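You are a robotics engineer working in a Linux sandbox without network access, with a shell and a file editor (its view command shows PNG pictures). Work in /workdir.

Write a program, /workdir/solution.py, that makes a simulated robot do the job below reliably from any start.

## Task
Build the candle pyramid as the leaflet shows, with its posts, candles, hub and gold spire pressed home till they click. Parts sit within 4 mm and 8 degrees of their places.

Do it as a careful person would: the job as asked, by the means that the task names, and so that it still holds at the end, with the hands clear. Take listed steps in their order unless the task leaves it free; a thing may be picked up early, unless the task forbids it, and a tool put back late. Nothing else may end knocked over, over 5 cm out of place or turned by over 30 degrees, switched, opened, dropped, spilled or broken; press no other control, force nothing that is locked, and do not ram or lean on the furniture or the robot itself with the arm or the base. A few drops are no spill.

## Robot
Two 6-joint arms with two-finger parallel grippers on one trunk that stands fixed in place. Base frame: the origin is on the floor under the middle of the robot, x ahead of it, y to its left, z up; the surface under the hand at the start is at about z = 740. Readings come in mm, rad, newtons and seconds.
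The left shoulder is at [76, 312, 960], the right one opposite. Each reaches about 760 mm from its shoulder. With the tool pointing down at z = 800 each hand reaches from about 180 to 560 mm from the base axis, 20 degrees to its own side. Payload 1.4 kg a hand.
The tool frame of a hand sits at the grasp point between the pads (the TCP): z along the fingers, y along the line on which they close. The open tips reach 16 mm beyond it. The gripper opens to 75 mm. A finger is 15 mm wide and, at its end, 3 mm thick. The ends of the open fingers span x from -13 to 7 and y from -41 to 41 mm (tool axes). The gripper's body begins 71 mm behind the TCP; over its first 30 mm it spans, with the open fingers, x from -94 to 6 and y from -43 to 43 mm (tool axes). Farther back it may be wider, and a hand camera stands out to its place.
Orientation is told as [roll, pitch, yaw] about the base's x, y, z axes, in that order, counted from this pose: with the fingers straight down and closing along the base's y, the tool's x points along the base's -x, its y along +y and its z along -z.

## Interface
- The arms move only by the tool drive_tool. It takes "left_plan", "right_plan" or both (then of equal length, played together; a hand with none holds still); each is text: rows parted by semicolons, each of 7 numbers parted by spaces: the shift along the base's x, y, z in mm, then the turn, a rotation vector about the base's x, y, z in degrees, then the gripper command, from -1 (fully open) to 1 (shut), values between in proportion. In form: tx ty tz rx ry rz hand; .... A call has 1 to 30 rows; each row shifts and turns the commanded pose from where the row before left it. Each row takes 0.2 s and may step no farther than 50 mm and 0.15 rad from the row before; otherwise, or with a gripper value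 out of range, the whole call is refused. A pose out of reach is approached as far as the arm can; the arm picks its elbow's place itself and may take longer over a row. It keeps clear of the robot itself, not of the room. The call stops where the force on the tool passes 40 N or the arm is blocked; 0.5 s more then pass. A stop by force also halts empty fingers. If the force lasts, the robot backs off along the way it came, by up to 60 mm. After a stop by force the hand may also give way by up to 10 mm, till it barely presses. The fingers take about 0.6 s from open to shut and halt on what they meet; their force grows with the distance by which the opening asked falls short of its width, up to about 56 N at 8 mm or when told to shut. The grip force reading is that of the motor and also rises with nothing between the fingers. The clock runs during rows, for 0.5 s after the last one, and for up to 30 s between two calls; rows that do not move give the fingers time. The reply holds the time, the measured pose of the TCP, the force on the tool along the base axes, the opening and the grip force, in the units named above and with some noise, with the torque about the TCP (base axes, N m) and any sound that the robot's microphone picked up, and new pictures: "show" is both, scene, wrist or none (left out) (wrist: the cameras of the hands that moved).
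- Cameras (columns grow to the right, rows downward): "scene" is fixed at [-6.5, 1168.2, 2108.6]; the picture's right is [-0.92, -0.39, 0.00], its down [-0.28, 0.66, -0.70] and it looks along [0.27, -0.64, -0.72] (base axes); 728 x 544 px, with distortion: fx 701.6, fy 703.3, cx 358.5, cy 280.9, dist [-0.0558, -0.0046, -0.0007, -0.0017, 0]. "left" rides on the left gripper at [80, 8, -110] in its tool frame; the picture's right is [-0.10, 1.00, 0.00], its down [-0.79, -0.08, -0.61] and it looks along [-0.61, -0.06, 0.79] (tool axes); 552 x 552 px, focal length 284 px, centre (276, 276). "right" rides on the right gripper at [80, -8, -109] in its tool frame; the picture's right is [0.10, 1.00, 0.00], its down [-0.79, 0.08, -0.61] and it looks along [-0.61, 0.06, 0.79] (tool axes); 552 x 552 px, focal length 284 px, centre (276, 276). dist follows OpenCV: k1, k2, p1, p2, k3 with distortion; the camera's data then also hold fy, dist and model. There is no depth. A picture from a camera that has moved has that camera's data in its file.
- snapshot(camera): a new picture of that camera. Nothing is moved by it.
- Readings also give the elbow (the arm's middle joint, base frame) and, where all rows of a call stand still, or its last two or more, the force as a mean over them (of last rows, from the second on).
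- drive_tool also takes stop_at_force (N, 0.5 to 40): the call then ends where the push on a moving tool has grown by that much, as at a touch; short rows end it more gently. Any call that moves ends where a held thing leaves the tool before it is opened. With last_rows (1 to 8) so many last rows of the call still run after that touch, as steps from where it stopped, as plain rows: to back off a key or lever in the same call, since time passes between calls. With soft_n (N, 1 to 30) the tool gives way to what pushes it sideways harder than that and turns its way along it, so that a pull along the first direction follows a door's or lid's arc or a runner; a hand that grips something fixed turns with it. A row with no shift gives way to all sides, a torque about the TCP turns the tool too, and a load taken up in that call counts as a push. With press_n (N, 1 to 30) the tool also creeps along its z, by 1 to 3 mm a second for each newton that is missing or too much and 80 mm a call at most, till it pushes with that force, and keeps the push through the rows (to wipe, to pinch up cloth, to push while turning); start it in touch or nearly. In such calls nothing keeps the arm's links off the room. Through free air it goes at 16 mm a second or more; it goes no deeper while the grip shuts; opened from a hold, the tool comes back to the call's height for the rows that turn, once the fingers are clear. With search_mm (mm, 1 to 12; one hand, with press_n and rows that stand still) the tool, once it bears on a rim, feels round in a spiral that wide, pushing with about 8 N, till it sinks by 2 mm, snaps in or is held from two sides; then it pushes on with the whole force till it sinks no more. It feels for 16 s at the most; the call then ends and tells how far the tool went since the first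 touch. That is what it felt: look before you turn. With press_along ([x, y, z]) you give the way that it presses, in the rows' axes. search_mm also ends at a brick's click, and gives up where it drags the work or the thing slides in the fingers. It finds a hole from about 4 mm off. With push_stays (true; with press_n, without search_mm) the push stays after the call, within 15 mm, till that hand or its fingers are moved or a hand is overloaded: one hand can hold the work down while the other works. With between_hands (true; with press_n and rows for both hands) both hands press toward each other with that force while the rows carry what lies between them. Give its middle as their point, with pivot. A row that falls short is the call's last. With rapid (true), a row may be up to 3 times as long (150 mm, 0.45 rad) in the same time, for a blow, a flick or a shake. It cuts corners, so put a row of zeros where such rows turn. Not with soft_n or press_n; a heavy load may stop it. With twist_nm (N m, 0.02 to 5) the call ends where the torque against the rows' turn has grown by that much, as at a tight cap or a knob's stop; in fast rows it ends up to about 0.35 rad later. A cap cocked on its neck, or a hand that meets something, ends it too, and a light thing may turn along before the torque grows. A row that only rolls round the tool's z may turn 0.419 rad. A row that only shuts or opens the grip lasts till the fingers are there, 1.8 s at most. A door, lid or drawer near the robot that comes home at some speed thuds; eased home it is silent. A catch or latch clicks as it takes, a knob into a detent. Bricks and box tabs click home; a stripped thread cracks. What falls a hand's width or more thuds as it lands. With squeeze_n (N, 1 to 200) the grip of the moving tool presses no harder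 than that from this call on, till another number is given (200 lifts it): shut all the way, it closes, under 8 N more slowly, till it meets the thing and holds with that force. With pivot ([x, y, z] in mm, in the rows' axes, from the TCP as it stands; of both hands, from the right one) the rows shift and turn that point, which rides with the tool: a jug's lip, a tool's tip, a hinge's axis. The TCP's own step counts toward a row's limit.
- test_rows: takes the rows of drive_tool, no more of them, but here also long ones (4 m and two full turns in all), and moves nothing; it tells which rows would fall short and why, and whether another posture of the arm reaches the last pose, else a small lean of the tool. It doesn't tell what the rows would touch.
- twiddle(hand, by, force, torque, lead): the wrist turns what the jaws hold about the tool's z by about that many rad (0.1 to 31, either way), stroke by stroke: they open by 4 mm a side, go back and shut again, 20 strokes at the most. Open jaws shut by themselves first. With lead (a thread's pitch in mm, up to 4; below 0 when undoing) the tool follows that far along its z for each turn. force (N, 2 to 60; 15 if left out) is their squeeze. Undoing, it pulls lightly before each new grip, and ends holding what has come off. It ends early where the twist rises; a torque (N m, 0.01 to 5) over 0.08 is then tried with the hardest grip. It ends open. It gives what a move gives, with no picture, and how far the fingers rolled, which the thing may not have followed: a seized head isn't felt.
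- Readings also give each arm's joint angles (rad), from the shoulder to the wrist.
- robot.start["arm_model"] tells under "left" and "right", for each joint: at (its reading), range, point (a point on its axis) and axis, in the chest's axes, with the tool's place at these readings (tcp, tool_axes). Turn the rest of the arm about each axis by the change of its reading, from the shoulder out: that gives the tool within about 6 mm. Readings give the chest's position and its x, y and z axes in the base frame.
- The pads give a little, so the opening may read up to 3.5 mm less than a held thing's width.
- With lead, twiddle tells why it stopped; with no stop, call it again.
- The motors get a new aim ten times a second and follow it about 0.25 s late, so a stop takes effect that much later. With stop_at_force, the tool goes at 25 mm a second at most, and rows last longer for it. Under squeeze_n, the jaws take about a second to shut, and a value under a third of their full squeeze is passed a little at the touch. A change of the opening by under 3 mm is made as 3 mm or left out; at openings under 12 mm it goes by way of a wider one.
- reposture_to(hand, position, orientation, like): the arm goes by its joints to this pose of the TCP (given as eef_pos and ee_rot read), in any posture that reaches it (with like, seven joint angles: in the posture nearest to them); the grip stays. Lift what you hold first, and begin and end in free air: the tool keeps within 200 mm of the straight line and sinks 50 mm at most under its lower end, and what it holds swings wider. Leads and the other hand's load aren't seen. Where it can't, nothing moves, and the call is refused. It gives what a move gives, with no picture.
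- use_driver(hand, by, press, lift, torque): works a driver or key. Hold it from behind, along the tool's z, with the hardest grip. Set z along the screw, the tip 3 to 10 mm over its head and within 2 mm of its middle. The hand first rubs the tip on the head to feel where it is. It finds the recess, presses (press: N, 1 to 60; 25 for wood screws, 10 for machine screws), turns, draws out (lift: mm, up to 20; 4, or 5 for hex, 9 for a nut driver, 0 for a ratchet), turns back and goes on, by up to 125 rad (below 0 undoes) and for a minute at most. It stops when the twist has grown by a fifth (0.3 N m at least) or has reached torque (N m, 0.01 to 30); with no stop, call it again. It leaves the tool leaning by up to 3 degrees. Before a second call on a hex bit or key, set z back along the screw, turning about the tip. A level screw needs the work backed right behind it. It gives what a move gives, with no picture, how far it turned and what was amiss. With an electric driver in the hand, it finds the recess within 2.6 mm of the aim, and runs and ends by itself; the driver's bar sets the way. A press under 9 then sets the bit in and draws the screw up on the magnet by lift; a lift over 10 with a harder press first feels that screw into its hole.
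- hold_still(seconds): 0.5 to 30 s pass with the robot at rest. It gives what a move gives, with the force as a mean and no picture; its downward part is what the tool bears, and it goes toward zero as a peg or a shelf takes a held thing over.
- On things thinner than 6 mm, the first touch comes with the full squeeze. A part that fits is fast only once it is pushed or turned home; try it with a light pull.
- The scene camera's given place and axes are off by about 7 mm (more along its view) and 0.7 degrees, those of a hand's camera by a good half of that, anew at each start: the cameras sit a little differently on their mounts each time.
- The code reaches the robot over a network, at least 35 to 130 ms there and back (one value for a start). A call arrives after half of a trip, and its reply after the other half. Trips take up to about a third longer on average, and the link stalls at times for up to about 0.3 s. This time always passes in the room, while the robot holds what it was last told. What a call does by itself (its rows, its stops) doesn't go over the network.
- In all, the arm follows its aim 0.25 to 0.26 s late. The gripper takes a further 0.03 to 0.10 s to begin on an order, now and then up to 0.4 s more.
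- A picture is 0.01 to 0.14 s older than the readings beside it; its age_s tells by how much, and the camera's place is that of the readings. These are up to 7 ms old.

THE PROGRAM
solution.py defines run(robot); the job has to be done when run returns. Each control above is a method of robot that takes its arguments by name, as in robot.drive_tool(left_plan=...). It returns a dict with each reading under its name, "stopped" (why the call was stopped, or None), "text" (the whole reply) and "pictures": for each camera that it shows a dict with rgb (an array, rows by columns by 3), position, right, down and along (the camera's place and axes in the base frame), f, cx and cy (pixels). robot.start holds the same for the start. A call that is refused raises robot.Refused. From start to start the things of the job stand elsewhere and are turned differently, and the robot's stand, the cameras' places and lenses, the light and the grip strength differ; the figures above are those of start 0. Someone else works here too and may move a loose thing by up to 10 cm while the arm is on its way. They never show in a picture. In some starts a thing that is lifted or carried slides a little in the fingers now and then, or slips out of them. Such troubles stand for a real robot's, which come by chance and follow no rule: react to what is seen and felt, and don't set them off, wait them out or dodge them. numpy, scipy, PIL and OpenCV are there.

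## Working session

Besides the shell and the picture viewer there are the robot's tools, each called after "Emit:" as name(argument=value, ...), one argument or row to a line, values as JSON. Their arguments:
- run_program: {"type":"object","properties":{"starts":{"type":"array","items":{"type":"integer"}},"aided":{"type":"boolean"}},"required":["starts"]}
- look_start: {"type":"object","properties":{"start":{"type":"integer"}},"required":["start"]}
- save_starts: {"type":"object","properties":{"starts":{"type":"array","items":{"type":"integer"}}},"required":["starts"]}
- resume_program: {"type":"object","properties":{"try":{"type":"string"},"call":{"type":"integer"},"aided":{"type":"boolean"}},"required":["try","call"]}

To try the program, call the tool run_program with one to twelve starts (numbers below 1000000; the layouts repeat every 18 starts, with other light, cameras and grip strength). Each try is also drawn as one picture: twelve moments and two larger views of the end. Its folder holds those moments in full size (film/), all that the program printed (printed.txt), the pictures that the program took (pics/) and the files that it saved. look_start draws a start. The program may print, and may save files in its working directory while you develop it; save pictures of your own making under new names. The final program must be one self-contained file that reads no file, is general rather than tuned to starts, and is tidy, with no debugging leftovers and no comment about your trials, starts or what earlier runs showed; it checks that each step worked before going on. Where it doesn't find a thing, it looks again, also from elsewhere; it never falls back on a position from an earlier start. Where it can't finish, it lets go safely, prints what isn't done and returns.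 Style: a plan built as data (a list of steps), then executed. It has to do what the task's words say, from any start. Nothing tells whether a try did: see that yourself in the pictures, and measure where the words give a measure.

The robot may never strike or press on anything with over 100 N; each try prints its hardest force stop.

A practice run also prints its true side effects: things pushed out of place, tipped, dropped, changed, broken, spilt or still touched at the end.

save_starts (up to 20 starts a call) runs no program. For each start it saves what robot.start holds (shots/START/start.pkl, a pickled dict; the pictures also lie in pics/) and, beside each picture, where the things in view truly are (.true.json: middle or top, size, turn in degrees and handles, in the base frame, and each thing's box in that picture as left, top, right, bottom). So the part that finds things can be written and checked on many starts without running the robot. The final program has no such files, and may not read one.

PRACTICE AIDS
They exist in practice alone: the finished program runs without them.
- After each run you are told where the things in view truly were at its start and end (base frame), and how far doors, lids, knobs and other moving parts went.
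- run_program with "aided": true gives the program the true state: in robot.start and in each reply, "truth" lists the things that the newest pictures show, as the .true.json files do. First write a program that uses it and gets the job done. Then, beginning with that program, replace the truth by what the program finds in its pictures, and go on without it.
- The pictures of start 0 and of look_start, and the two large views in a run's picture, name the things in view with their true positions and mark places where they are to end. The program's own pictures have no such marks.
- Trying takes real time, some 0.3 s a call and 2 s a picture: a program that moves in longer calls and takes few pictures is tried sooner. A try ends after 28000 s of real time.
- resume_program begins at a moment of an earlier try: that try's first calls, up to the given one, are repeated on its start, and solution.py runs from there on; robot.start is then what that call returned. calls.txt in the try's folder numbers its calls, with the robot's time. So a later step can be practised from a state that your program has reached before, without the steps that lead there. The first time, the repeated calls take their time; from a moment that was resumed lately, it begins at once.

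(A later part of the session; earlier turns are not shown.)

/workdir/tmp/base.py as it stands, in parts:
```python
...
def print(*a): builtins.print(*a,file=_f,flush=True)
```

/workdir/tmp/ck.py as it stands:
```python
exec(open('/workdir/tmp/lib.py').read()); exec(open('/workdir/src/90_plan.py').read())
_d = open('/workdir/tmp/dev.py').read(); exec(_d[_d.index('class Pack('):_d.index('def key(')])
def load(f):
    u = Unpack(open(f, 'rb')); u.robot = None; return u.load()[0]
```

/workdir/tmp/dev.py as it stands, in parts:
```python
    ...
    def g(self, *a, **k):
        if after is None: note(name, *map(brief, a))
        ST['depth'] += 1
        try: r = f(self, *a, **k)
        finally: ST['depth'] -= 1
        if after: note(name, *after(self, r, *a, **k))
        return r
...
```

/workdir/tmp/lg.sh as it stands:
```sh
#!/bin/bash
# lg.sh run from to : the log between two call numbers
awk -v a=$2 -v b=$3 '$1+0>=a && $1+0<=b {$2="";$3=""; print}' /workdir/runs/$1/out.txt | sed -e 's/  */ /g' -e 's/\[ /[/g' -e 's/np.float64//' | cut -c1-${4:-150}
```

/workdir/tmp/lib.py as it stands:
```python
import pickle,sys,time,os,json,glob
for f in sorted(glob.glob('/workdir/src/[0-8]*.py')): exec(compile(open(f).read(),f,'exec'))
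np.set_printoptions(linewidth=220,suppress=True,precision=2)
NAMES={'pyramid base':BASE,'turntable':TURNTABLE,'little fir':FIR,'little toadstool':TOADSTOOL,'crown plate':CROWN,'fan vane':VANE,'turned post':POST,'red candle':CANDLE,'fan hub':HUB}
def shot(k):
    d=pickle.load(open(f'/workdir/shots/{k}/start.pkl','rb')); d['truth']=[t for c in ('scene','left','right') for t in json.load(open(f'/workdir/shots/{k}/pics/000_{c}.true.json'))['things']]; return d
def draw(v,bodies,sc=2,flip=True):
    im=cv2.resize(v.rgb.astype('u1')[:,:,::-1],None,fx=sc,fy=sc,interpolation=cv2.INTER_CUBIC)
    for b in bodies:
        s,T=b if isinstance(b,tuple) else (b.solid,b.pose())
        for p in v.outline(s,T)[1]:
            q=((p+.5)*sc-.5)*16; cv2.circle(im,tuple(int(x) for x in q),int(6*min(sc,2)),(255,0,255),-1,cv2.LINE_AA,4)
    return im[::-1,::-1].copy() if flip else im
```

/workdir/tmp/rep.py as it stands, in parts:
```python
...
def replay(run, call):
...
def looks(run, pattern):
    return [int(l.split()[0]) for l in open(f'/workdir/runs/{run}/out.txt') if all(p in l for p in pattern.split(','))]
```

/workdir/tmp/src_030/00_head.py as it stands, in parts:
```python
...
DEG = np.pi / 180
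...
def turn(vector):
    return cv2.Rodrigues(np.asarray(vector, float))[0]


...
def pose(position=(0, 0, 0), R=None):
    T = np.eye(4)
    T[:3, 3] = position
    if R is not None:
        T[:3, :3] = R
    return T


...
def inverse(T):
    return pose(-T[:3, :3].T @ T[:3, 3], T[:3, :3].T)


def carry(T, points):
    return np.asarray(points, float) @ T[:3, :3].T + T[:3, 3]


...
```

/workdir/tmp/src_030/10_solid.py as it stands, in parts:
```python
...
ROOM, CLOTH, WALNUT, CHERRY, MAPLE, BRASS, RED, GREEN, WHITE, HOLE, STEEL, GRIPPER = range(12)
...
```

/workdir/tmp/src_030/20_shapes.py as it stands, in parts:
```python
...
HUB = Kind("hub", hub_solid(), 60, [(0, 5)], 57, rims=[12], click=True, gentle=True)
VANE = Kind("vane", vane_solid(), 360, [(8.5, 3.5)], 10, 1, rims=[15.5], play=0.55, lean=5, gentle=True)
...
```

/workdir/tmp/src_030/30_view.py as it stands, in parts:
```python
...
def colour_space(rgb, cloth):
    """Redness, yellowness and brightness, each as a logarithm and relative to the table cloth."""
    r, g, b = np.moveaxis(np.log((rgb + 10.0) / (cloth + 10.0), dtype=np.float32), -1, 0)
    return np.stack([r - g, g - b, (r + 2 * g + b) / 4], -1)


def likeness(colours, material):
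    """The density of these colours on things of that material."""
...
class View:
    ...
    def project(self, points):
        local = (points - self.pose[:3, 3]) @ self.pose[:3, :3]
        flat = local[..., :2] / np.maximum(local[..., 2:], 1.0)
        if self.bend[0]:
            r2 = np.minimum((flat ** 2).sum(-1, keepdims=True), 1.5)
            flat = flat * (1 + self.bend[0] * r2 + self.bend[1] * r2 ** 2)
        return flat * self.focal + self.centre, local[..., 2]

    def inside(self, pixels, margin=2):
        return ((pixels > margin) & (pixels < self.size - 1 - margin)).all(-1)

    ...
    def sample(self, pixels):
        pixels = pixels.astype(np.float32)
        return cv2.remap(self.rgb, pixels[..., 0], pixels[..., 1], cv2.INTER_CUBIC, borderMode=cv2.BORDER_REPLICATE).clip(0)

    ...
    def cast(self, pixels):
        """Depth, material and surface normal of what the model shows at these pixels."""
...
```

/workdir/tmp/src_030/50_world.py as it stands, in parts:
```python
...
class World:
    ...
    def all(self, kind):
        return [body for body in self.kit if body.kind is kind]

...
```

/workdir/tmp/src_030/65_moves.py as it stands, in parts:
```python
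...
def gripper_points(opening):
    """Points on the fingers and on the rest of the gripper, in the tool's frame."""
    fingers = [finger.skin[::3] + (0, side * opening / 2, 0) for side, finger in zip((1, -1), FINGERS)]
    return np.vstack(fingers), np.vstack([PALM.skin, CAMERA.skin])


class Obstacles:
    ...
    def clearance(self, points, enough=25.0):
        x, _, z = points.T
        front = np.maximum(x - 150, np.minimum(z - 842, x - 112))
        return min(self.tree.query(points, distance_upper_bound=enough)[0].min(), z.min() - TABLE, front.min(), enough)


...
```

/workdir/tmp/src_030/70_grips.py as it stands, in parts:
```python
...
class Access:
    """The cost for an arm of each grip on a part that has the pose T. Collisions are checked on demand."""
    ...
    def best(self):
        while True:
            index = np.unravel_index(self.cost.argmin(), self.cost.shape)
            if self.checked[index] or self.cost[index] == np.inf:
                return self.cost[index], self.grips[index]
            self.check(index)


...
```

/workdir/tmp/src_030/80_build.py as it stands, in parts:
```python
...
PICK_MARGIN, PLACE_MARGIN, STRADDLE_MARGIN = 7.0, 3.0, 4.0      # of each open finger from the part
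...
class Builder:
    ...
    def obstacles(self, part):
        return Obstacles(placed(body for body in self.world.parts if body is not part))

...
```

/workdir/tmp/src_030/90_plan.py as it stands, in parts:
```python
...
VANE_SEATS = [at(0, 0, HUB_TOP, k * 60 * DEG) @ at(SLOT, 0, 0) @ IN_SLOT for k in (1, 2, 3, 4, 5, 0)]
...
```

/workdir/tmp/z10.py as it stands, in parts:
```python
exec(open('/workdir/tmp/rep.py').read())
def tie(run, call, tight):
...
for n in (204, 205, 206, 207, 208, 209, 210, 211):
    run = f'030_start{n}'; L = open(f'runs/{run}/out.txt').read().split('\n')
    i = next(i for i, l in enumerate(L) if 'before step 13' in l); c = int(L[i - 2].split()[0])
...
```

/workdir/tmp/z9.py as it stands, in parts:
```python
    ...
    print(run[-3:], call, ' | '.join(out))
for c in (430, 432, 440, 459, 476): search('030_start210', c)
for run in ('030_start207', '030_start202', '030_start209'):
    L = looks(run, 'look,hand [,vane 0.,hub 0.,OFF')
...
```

```bash
cd /workdir; cat > tmp/z11.py <<'E'
exec(open('/workdir/tmp/rep.py').read())
for run, call, k in (('030_start207', 428, 0), ('030_start202', 617, 4), ('030_start207', 450, 0), ('030_start210', 430, 0)):
    b, w, arm, v = replay(run, call); part = arm.load
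    goal = w.all(HUB)[0].pose() @ VANE_SEATS[k]; tool = goal @ inverse(part.local)
    ob = b.obstacles(part); f, body = gripper_points(16)
    A = Access(arm, VANE, goal, ob, PLACE_MARGIN, (np.array([[inverse(part.local)]]), np.zeros(1)))
    print(run, call, 'cost', A.cost, 'near', ob.clearance(carry(tool, f), 8), 'far', ob.clearance(carry(tool, body)), A.own.clearance(carry(tool, body)), 'low', (carry(tool, f)[:, 2].min() - goal[2, 3]), A.best()[0])
E
python tmp/z11.py
```

```text
030_start207 428 cost [[0.96]] near 4.6994441843117425 far 25.0 25.0 low 2.49987195909182 0.9572604142675158
030_start202 617 cost [[2.17]] near 3.7377900569276403 far 19.35540748924725 25.0 low 2.4859503317435383 2.167266725327268
030_start207 450 cost [[0.25]] near 4.739690500854392 far 25.0 25.0 low 2.480346334599176 0.2507237162427257
030_start210 430 cost [[0.35]] near 4.936309488469385 far 25.0 25.0 low 2.71889358242413 0.3516045059494671
```

```bash
cd /workdir; cat tmp/z6.py; time python tmp/z6.py; python - <<'E'
exec(open('/workdir/tmp/ck.py').read())
b=load(sorted(glob.glob('runs/030_start201/ck_*'),key=os.path.getmtime)[-1]); print(b.arms[0].limits, b.arms[0].foot, b.arms[0].hand, b.arms[0].upper, b.arms[0].fore, b.arms[0].link)
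E
tmp/lg.sh 030_start201 136 175 150 | head -60
```

```text
exec(open('/workdir/tmp/ck.py').read())
f = sorted(glob.glob('/workdir/runs/029_start5/ck_*.pkl'))[0]; b = load(f); w = b.world
for x in (300, 450, 500, 620):
    print(x, [round(float(b.nearer(np.array([x, y])).slack(b.nearer(np.array([x, y])).angles_for(viewpoint(b.nearer(np.array([x, y])), np.array([x, y, z]), 340, 55, 0)))), 2) for z in (740, 860) for y in (-480, -300, -50, 50, 300)])
import time
for kind, seat in ((FIR, at(470, -10, 770)), (TOADSTOOL, at(470, -10, 770)), (CANDLE, at(420, 20, 761)), (POST, at(420, 20, 760)), (SPIRE, at(470, -40, 936)), (TURNTABLE, at(460, -37, 763))):
    p = w.all(kind)[0]; L = lying(kind); print(kind.name, L[0][:3, 2:].T.round(2))
    for spot in ((330, 60), (600, -150)):
        t = time.time(); out = []
        for T in L[::2]:
            c, arm, g = b.carry_plan(p, shifted(T, (*spot, TABLE)), seat); out.append('  - ' if c == np.inf else '%s%3.1f' % (arm.name[0], c))
        print('  ', spot, ' '.join(out), '%.0fs' % (time.time() - t))
300 [0.62, 0.5, 0.67, 0.64, 0.47, 0.15, 0.06, 0.19, 0.17, 0.03]
450 [0.52, 0.61, 0.45, 0.45, 0.6, 0.17, 0.19, 0.13, 0.1, 0.16]
500 [0.41, 0.5, 0.33, 0.33, 0.5, 0.09, 0.16, 0.16, 0.15, 0.12]
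620 [0.16, 0.13, 0.04, 0.04, 0.13, 0.14, 0.1, 0.04, 0.04, 0.09]
fir [[ 0.99  0.   -0.16]
 [ 0.    0.   13.56]]
   (330, 60)   -    -    -  l4.6   -    -    -    -    -    -  l4.4   -    -    -    -  3s
   (600, -150)   -    -    -    -    -    -    -    -    -    -    -    -    -    -    -  1s
toadstool [[ 1.    0.    0.07]
 [ 0.    0.   10.31]]
   (330, 60) l2.6 l0.8 l0.8 l1.1   -  r4.2 r1.6 r3.2 l3.1 l1.0 l0.6 l1.4 l4.1 r2.9 r3.9 2s
   (600, -150)   -    -    -    -    -  r5.1 r4.7   -    -    -    -  r1.9   -    -    -  1s
candle [[1.   0.   0.  ]
 [0.   0.   6.21]]
   (330, 60)   -    -    -  l2.9   -    -  r3.0   -    -  l2.5 l2.0 l3.2 r5.0   -    -  2s
   (600, -150)   -    -    -    -    -    -  r5.0   -    -    -    -  r3.5   -    -    -  1s
post [[ 1.    0.   -0.02]
 [ 0.    0.    9.77]]
   (330, 60)   -  l2.8 l3.7 l1.6 l3.4   -    -    -    -  l2.3 l1.3 l3.1 r4.6   -    -  3s
   (600, -150)   -    -    -    -    -    -    -    -    -    -    -  r2.3   -    -    -  1s
spire [[1.   0.   0.03]
 [0.   0.   7.11]]
   (330, 60) l2.5 l3.9   -  l2.3   -    -  r1.9 r3.3 l3.7 l1.6 l1.3 l1.8 r4.8 r3.0 r3.1 1s
   (600, -150)   -    -    -    -    -    -  r4.1   -    -    -    -  r2.5   -    -    -  0s
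turntable [[ 0.97  0.   -0.26]
 [ 0.    0.   46.65]]
   (330, 60)   -    -    -  l3.3 l3.7   -    -    -    -    -    -    -  r6.8   -    -  3s
   (600, -150)   -    -    -    -    -    -    -    -    -    -  r9.2 r3.5   -    -    -  1s
[[-2.58  3.02]
 [-1.54  2.06]
 [ 0.03  3.05]
 [-1.54  1.54]
 [ 0.03  3.11]
 [-2.06  2.06]] [ 59.8 300. ] [ -43.98    0.05 -166.3 ] (-0.031253334727097126+263.9932834877628j) (244.9815500064489+59.976405756422764j) 74.00980382979083
136 line <271.6 141.5 774.5 p44 h70> err [-1.05 -1.25 0.97] F [0.3 0.3 1.1]
137 look right fir 0.84/67
138 line <271.3 141.6 760.5 p44 h70> err [0.16 0.5 0.42] F [-0.2 -1.5 1.3]
139 grip 0.00 gap 21.7 F [0.03 -1. 0.54]
140 line <272.0 143.8 791.0 p44 h70> err [0.2 -0.05 0.18] F [0.5 0.4 -1.8]
141 look right fir 0.57/56 hand [10.97 0.01 18.6 ]
141 seating
142 !! stopped in row 16 (right hand): the held thing left the tool; the commanded pose is now the measured one
142 TROUBLE the right arm stopped short
142 recover None
143 relax F [-0.4 0.2 0.1] OFF [-2.76 2.02 33.21] tilt 0.2
144 grip 30 gap 30.0 F [0.25 0.06 0.08]
145 line <425.7 -44.5 874.5 p44 h38> err [-1.45 -0.03 -0.19] F [0.4 -0.7 -0.5]
146 travel right <356.4 -86.6 1003.4 p17 h35> [0.56 -0.2 1.52] q3 1.42
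147 look right base 0.72/202
147 confirm fir turntable 2 False
147 confirm fir None 1 False
147 confirm fir None 4 False
147 search
148 travel right <410.0 -72.0 949.0 p10 h15> [-2.26 1.53 3.6 ] q3 1.13
149 look right base 0.65/238
149 confirm fir turntable 2 False
149 confirm fir None 1 False
149 confirm fir None 4 False
150 travel right <292.7 -81.5 948.9 p10 h24> [-0.73 -1.16 -3.84] q3 1.72
151 look right base 0.82/158
151 confirm fir turntable 2 False
151 confirm fir None 1 False
151 confirm fir None 4 False
152 travel right <285.0 -330.0 1000.0 p14 h0> [2.02 0.66 0.42] q3 1.93
153 travel left <406.6 70.3 948.3 p10 h-15> [5.41 -0.32 -1.09] q3 1.15
154 look left base 0.79/222
154 confirm fir turntable 2 False
154 confirm fir None 0 False
154 confirm fir None 4 True <427.8 -66.6 753.8 p79 h24> ((0.6352741867235535), 15)
154 fit fit the fir
154 misfit 26.52 aside -16.39 high 100.7 deg, clicks 0
154 aim fit the fir
154 turn_rotor -1.36 0.19
154 relay <432.5 -40.5 770.2 p0 h-76>
154 TROUBLE no hand can bring the fir to its seat
154 recover None
155 relax F [-1.3 0.5 0.5]
156 line <414.6 70.3 998.2 p10 h-15> err [4.86 -2.56 -2.41] F [-3.9 1.8 -3.3]
156 search
156 fit fit the fir
156 misfit 26.52 aside -16.39 high 100.7 deg, clicks 0
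156 aim fit the fir
156 turn_rotor -1.36 0.19
156 relay <432.5 -40.5 770.2 p0 h-76>
156 TROUBLE no hand can bring the fir to its seat
156 recover None
157 relax F [-2. 1.5 -1.2]
158 line <383.1 91.7 1027.8 p12 h-16> err [3.87 -2.91 -4.27] F [-0.3 -0.9 -1.4]
158 search
158 fit fit the fir
158 misfit 26.52 aside -16.39 high 100.7 deg, clicks 0
158 aim fit the fir
158 turn_rotor -1.36 0.19
158 relay <432.5 -40.5 770.2 p0 h-76>
real	0m19.829s
user	0m19.934s
sys	0m0.048s
```

```bash
cd /workdir; ls -d runs/*105*; grep -h "left the tool" runs/0[2-9]*/out.txt | wc -l; grep -l "left the tool" runs/*/out.txt; python tmp/zoom.py tmp/a.png 3 70 fir runs/030_start201/p0{137,141}.pkl $(ls runs/030_start201/p0*.pkl | awk '/p009[0-9]|p008[5-9]/' | head -3); grep -h "grip 0.00" -A2 runs/030_start2*/out.txt | grep -B2 "look.* fir.*hand" | grep "grip\|look" | awk '{$1=$2=$3="";print}' | cut -c1-70 | paste - - 
```

```text
runs/026_start105
5
runs/026_start105/out.txt
runs/026_start110/out.txt
runs/030_start200/out.txt
runs/030_start201/out.txt
runs/030_start202/out.txt
   grip 0.00 gap 21.8 F [0.46 0.25 0.64]	   look left fir 0.77/44 hand [ 9.84 0.01 20.12]
   grip 0.00 gap 22.0 F [0.07 0. 0.74]	   look left fir 0.67/48 hand [ 8.51 -0.04 19.6 ]
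   grip 0.00 gap 22.0 F [-0.18 0.49 0.68]	   look left fir 0.79/50 base 0.73/60 hand [ 8.03 0.14 20.41]
   grip 0.00 gap 21.7 F [ 0.03 -1. 0.54]	   look right fir 0.57/56 hand [10.97 0.01 18.6 ]
   grip 0.00 gap 21.6 F [-0.04 0. 1.04]	   look left fir 0.73/53 base 0.73/44 hand [ 8.66 -0.25 19.81]
   grip 0.00 gap 21.6 F [-0.29 0.13 0.91]	   look left fir 0.66/53 base 0.74/58 hand [ 7.44 0.03 20.53]
   grip 0.00 gap 22.1 F [ 0.03 -0.23 1.08]	   look left fir 0.77/50 hand [ 8.04 0.07 20.43]
   grip 0.00 gap 21.6 F [ 0.2 -0.16 0.67]	   look left fir 0.76/53 base 0.61/56 hand [ 8.3 0.13 20.45]
   grip 0.00 gap 21.8 F [0.21 0.1 0.69]	   look left fir 0.77/57 base 0.69/86 hand [ 8.64 0.07 19.12]
   grip 0.00 gap 21.8 F [-0.14 0.27 0.56]	   look left fir 0.70/57 hand [ 6.41 -0.2 20.41]
   grip 0.00 gap 22.1 F [-0.28 0.2 0.71]	   look left fir 0.72/52 hand [ 6.82 -0.12 19.65]
   grip 0.00 gap 21.9 F [0.19 0.2 0.5 ]	   look left fir 0.77/56 base 0.71/87 hand [ 7.88 -0.03 20.63]
   grip 0.00 gap 22.0 F [-0.57 -0.26 0.85]	   look left fir 0.81/58 base 0.72/78 hand [ 8.52 0.14 21.48]
   grip 0.00 gap 21.7 F [-0.01 0.11 0.85]	   look left fir 0.80/55 base 0.80/52 hand [ 9.95 -0.19 19.96]
   grip 0.00 gap 21.8 F [0.74 0.04 0.88]	   look left fir 0.70/59 base 0.62/89 hand [ 8.82 0.01 20.5 ]
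   grip 0.00 gap 21.8 F [ 0.09 -0.16 0.97]	   look right fir 0.56/54 hand [ 7.6 -0.11 19.62]
   grip 0.00 gap 21.6 F [0.18 0.01 0.9 ]	   look left fir 0.73/51 hand [ 7.86 0.14 19.73]
   grip 0.00 gap 22.0 F [0.19 0.28 1.38]	   look left fir 0.69/48 base 0.63/35 hand [ 9.43 0.08 20.58]
   grip 0.00 gap 21.6 F [ 0.48 -0.02 1.01]	   look left fir 0.73/61 base 0.76/68 hand [ 8.47 -0.11 20.09]
   grip 0.00 gap 22.0 F [ 0.05 -0.34 0.62]	   look right fir 0.55/51 hand [ 7.11 0.25 20.17]
   grip 0.00 gap 22.0 F [0.15 0.26 0.91]	   look left fir 0.77/49 base 0.89/11 hand [ 8.86 -0.04 20.39]
   grip 0.00 gap 22.0 F [0.34 0.09 1.67]	   look left fir 0.56/57 base 0.74/35 hand [ 7.1 -0.3 20.94]
```

View /workdir/tmp/a.png

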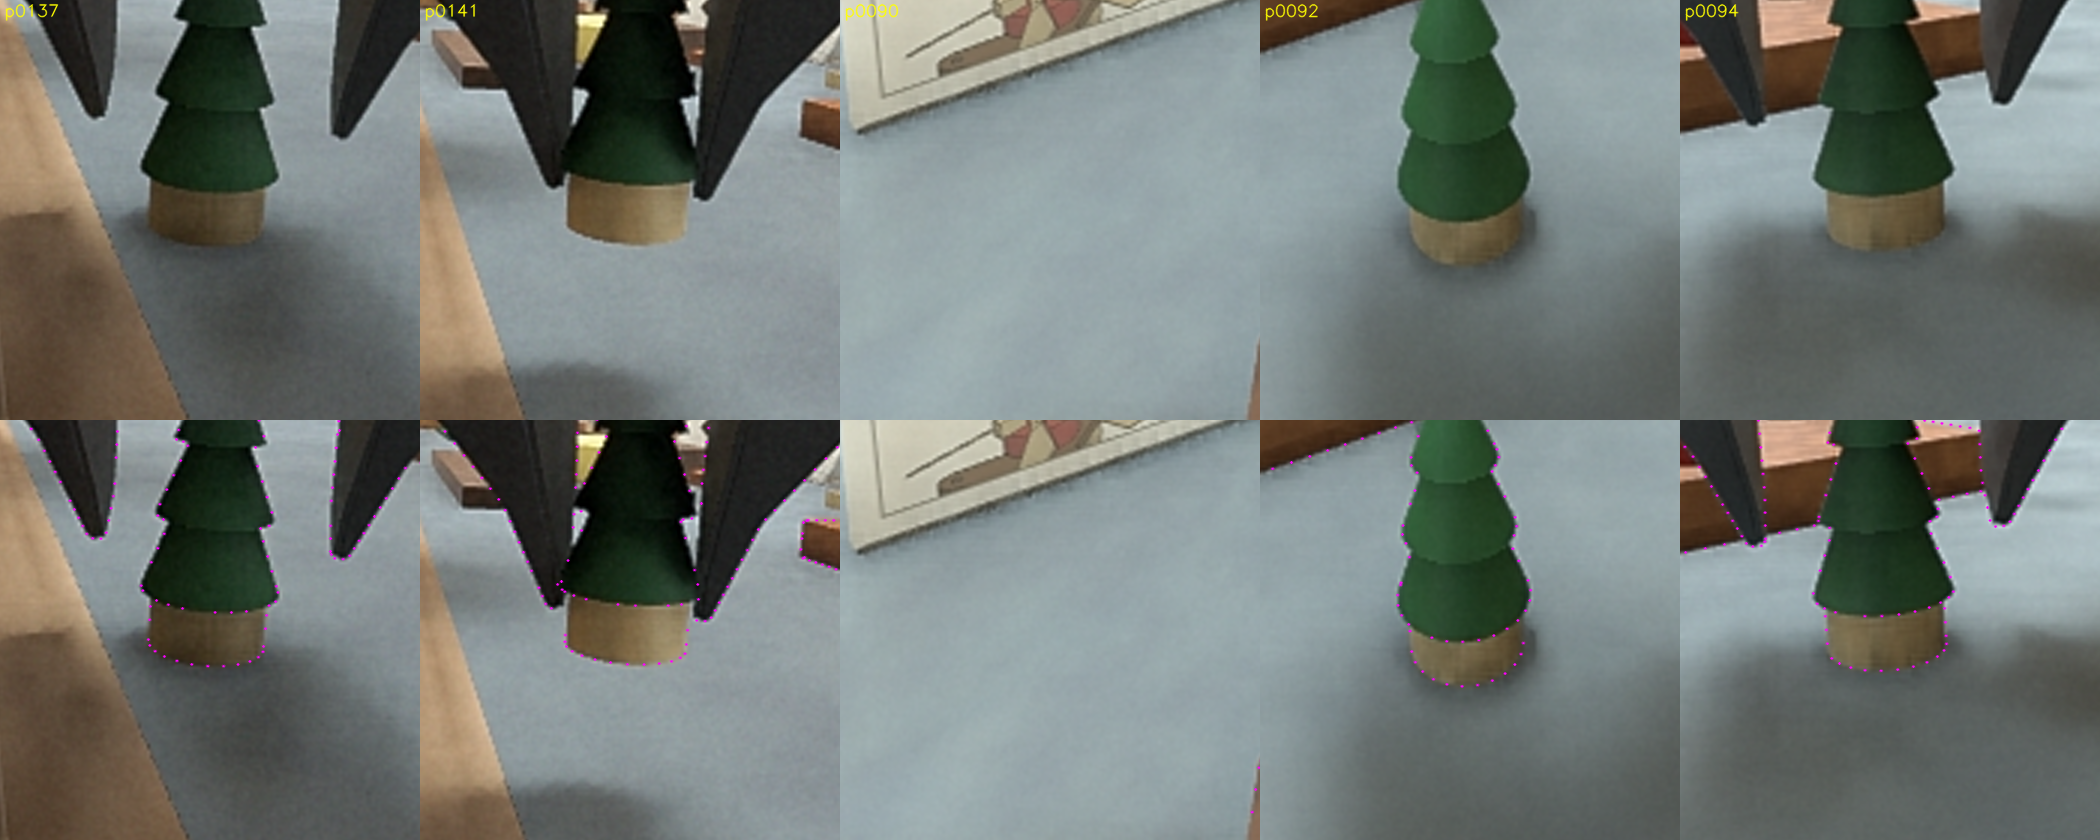

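```bash
cd /workdir; grep -B8 "left the tool" runs/026_start105/out.txt | awk '{$2=$3="";print}' | cut -c1-140; grep -B4 "left the tool" runs/026_start110/out.txt | awk '{$2=$3="";print}' | cut -c1-140; ls runs/030_start201 | grep -v "^[pv][0-9]\|^ck"; ls runs/030_start201/film; grep -n "" runs/030_start201/calls.txt | sed -n '140,144p' | cut -c1-1500
```

```text
98   look left fir 0.89/66 base 0.72/65
99   line <365.8 245.2 774.5 p44 h-10> err [-4.26 1.56 -5.14] F [1. 0.6 1.6]
100   look left fir 0.84/59 base 0.86/43
101   line <365.7 245.2 760.5 p43 h-10> err [-5.27 1.4 -4.83] F [0.1 0.3 1.7]
105   grip 0.00 gap 22.0 F [0.12 0.26 0.81]
106   line <364.4 244.1 787.8 p43 h-10> err [2.55 0.01 1.65] F [ 0.4 0.3 -2. ]
107   look left fir 0.72/52 base 0.79/51 hand [ 8.03 0.19 20.27]
107   seating
108   !! stopped in row 7 (left hand): the held thing left the tool; the commanded pose is now the measured one
370   look right crown 0.72/152 base 0.84/96 OFF [-2.02 -0.88 23.47] tilt 8.5 hand [28.22 -0.02 4.42]
372   look right crown 0.65/155 base 0.67/91 OFF [-1.26 0.21 27.03] tilt 0.5 hand [28.22 -0.08 4.33]
373   line <518.6 -69.3 928.7 p37 h11> err [2.87 1.43 2.73] F [0.1 0.4 1.3] OFF [ 2.35 0.17 24.38] tilt 0.6
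373   sink
374   !! stopped in row 5 (right hand): the held thing left the tool; the commanded pose is now the measured one
calls.txt
film
film.png
out.txt
pics
printed.txt
solution.py
00_0s.png
01_30s.png
02_47s.png
03_66s.png
04_84s.png
05_102s.png
06_153s.png
07_185s.png
08_227s.png
09_267s.png
10_328s.png
11_397s.png
140:140 268.8 s drive_tool
141:141 268.9 s snapshot
142:142 274.3 s drive_tool
143:143 275.3 s drive_tool
144:144 276.4 s drive_tool
```

```bash
cd /workdir; cat > tmp/z12.py <<'E'
exec(open('/workdir/tmp/rep.py').read())
for n in (200, 202, 204, 205, 206, 207, 208, 209, 210, 211):
    run = f'030_start{n}'; C = []; cl = []; Q = []
    for c in [c for c in looks(run, 'look,vane 0.') if 'hand' not in str(c)][::5]:
        try: b, w, arm, v = replay(run, c)
        except FileNotFoundError: continue
        for body in w.all(VANE):
            if body is arm.load: continue
            P = carry(body.pose() @ pose((0, 0, 9.8), turn((34 * DEG, 0, 0))), [(x, y, 0) for x in (50, 60, 70) for y in (-6, 0, 6)])
            px, d = v.project(P); ok = v.inside(px) & (d > 30)
            if ok.any():
                dd, m, _ = v.cast(px[ok]); g = (m == MAPLE) & (abs(dd - d[ok]) < 6)
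                if g.any(): C += list(v.sample(px[ok][g][None])[0]); cl += [v.cloth] * g.sum()
    C = np.array(C); cl = np.array(cl); K = colour_space(C, cl); sat = C[:, :2].min(1) > 243
    lm, lc, lr = (likeness(K, m) for m in (MAPLE, CLOTH, ROOM))
    print(n, len(C), 'cloth', cl.mean(0).round(), 'sat %.2f' % sat.mean(), 'bad vs cloth %.2f room %.2f' % ((lm < lc).mean(), (lm < lr).mean()), 'bad rgb', np.median(C[lm < lr], 0) if (lm < lr).any() else '', np.median(K[lm < lr], 0) if (lm < lr).any() else '')
E
python tmp/z12.py
```

```text
200 248 cloth [151. 167. 170.] sat 0.08 bad vs cloth 0.06 room 0.08 bad rgb [218.33 224.39 224.28] [0.06 0.03 0.43]
202 433 cloth [150. 165. 170.] sat 0.38 bad vs cloth 0.05 room 0.15 bad rgb [254.35 254.94 254.26] [0.08 0.03 0.53]
204 316 cloth [150. 160. 161.] sat 0.23 bad vs cloth 0.10 room 0.12 bad rgb [245.86 247.91 247.48] [ 0.05 -0.    0.49]
205 287 cloth [149. 151. 149.] sat 0.12 bad vs cloth 0.12 room 0.13 bad rgb [245.41 233.87 224.42] [0.05 0.02 0.5 ]
206 224 cloth [165. 172. 170.] sat 0.20 bad vs cloth 0.34 room 0.35 bad rgb [242.84 241.96 241.64] [ 0.04 -0.01  0.38]
207 399 cloth [185. 194. 188.] sat 0.50 bad vs cloth 0.30 room 0.36 bad rgb [253.76 253.7  228.75] [0.04 0.05 0.18]
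208 239 cloth [146. 154. 155.] sat 0.00 bad vs cloth 0.15 room 0.18 bad rgb [222.94 222.48 218.49] [0.06 0.03 0.44]
209 212 cloth [152. 161. 158.] sat 0.26 bad vs cloth 0.03 room 0.05 bad rgb [254.86 253.8  243.88] [0.04 0.02 0.53]
210 29 cloth [165. 179. 179.] sat 0.52 bad vs cloth 0.45 room 0.48 bad rgb [255.01 254.99 252.44] [0.08 0.   0.36]
211 327 cloth [170. 186. 194.] sat 0.32 bad vs cloth 0.15 room 0.19 bad rgb [248.72 252.66 253.79] [0.07 0.04 0.33]
```

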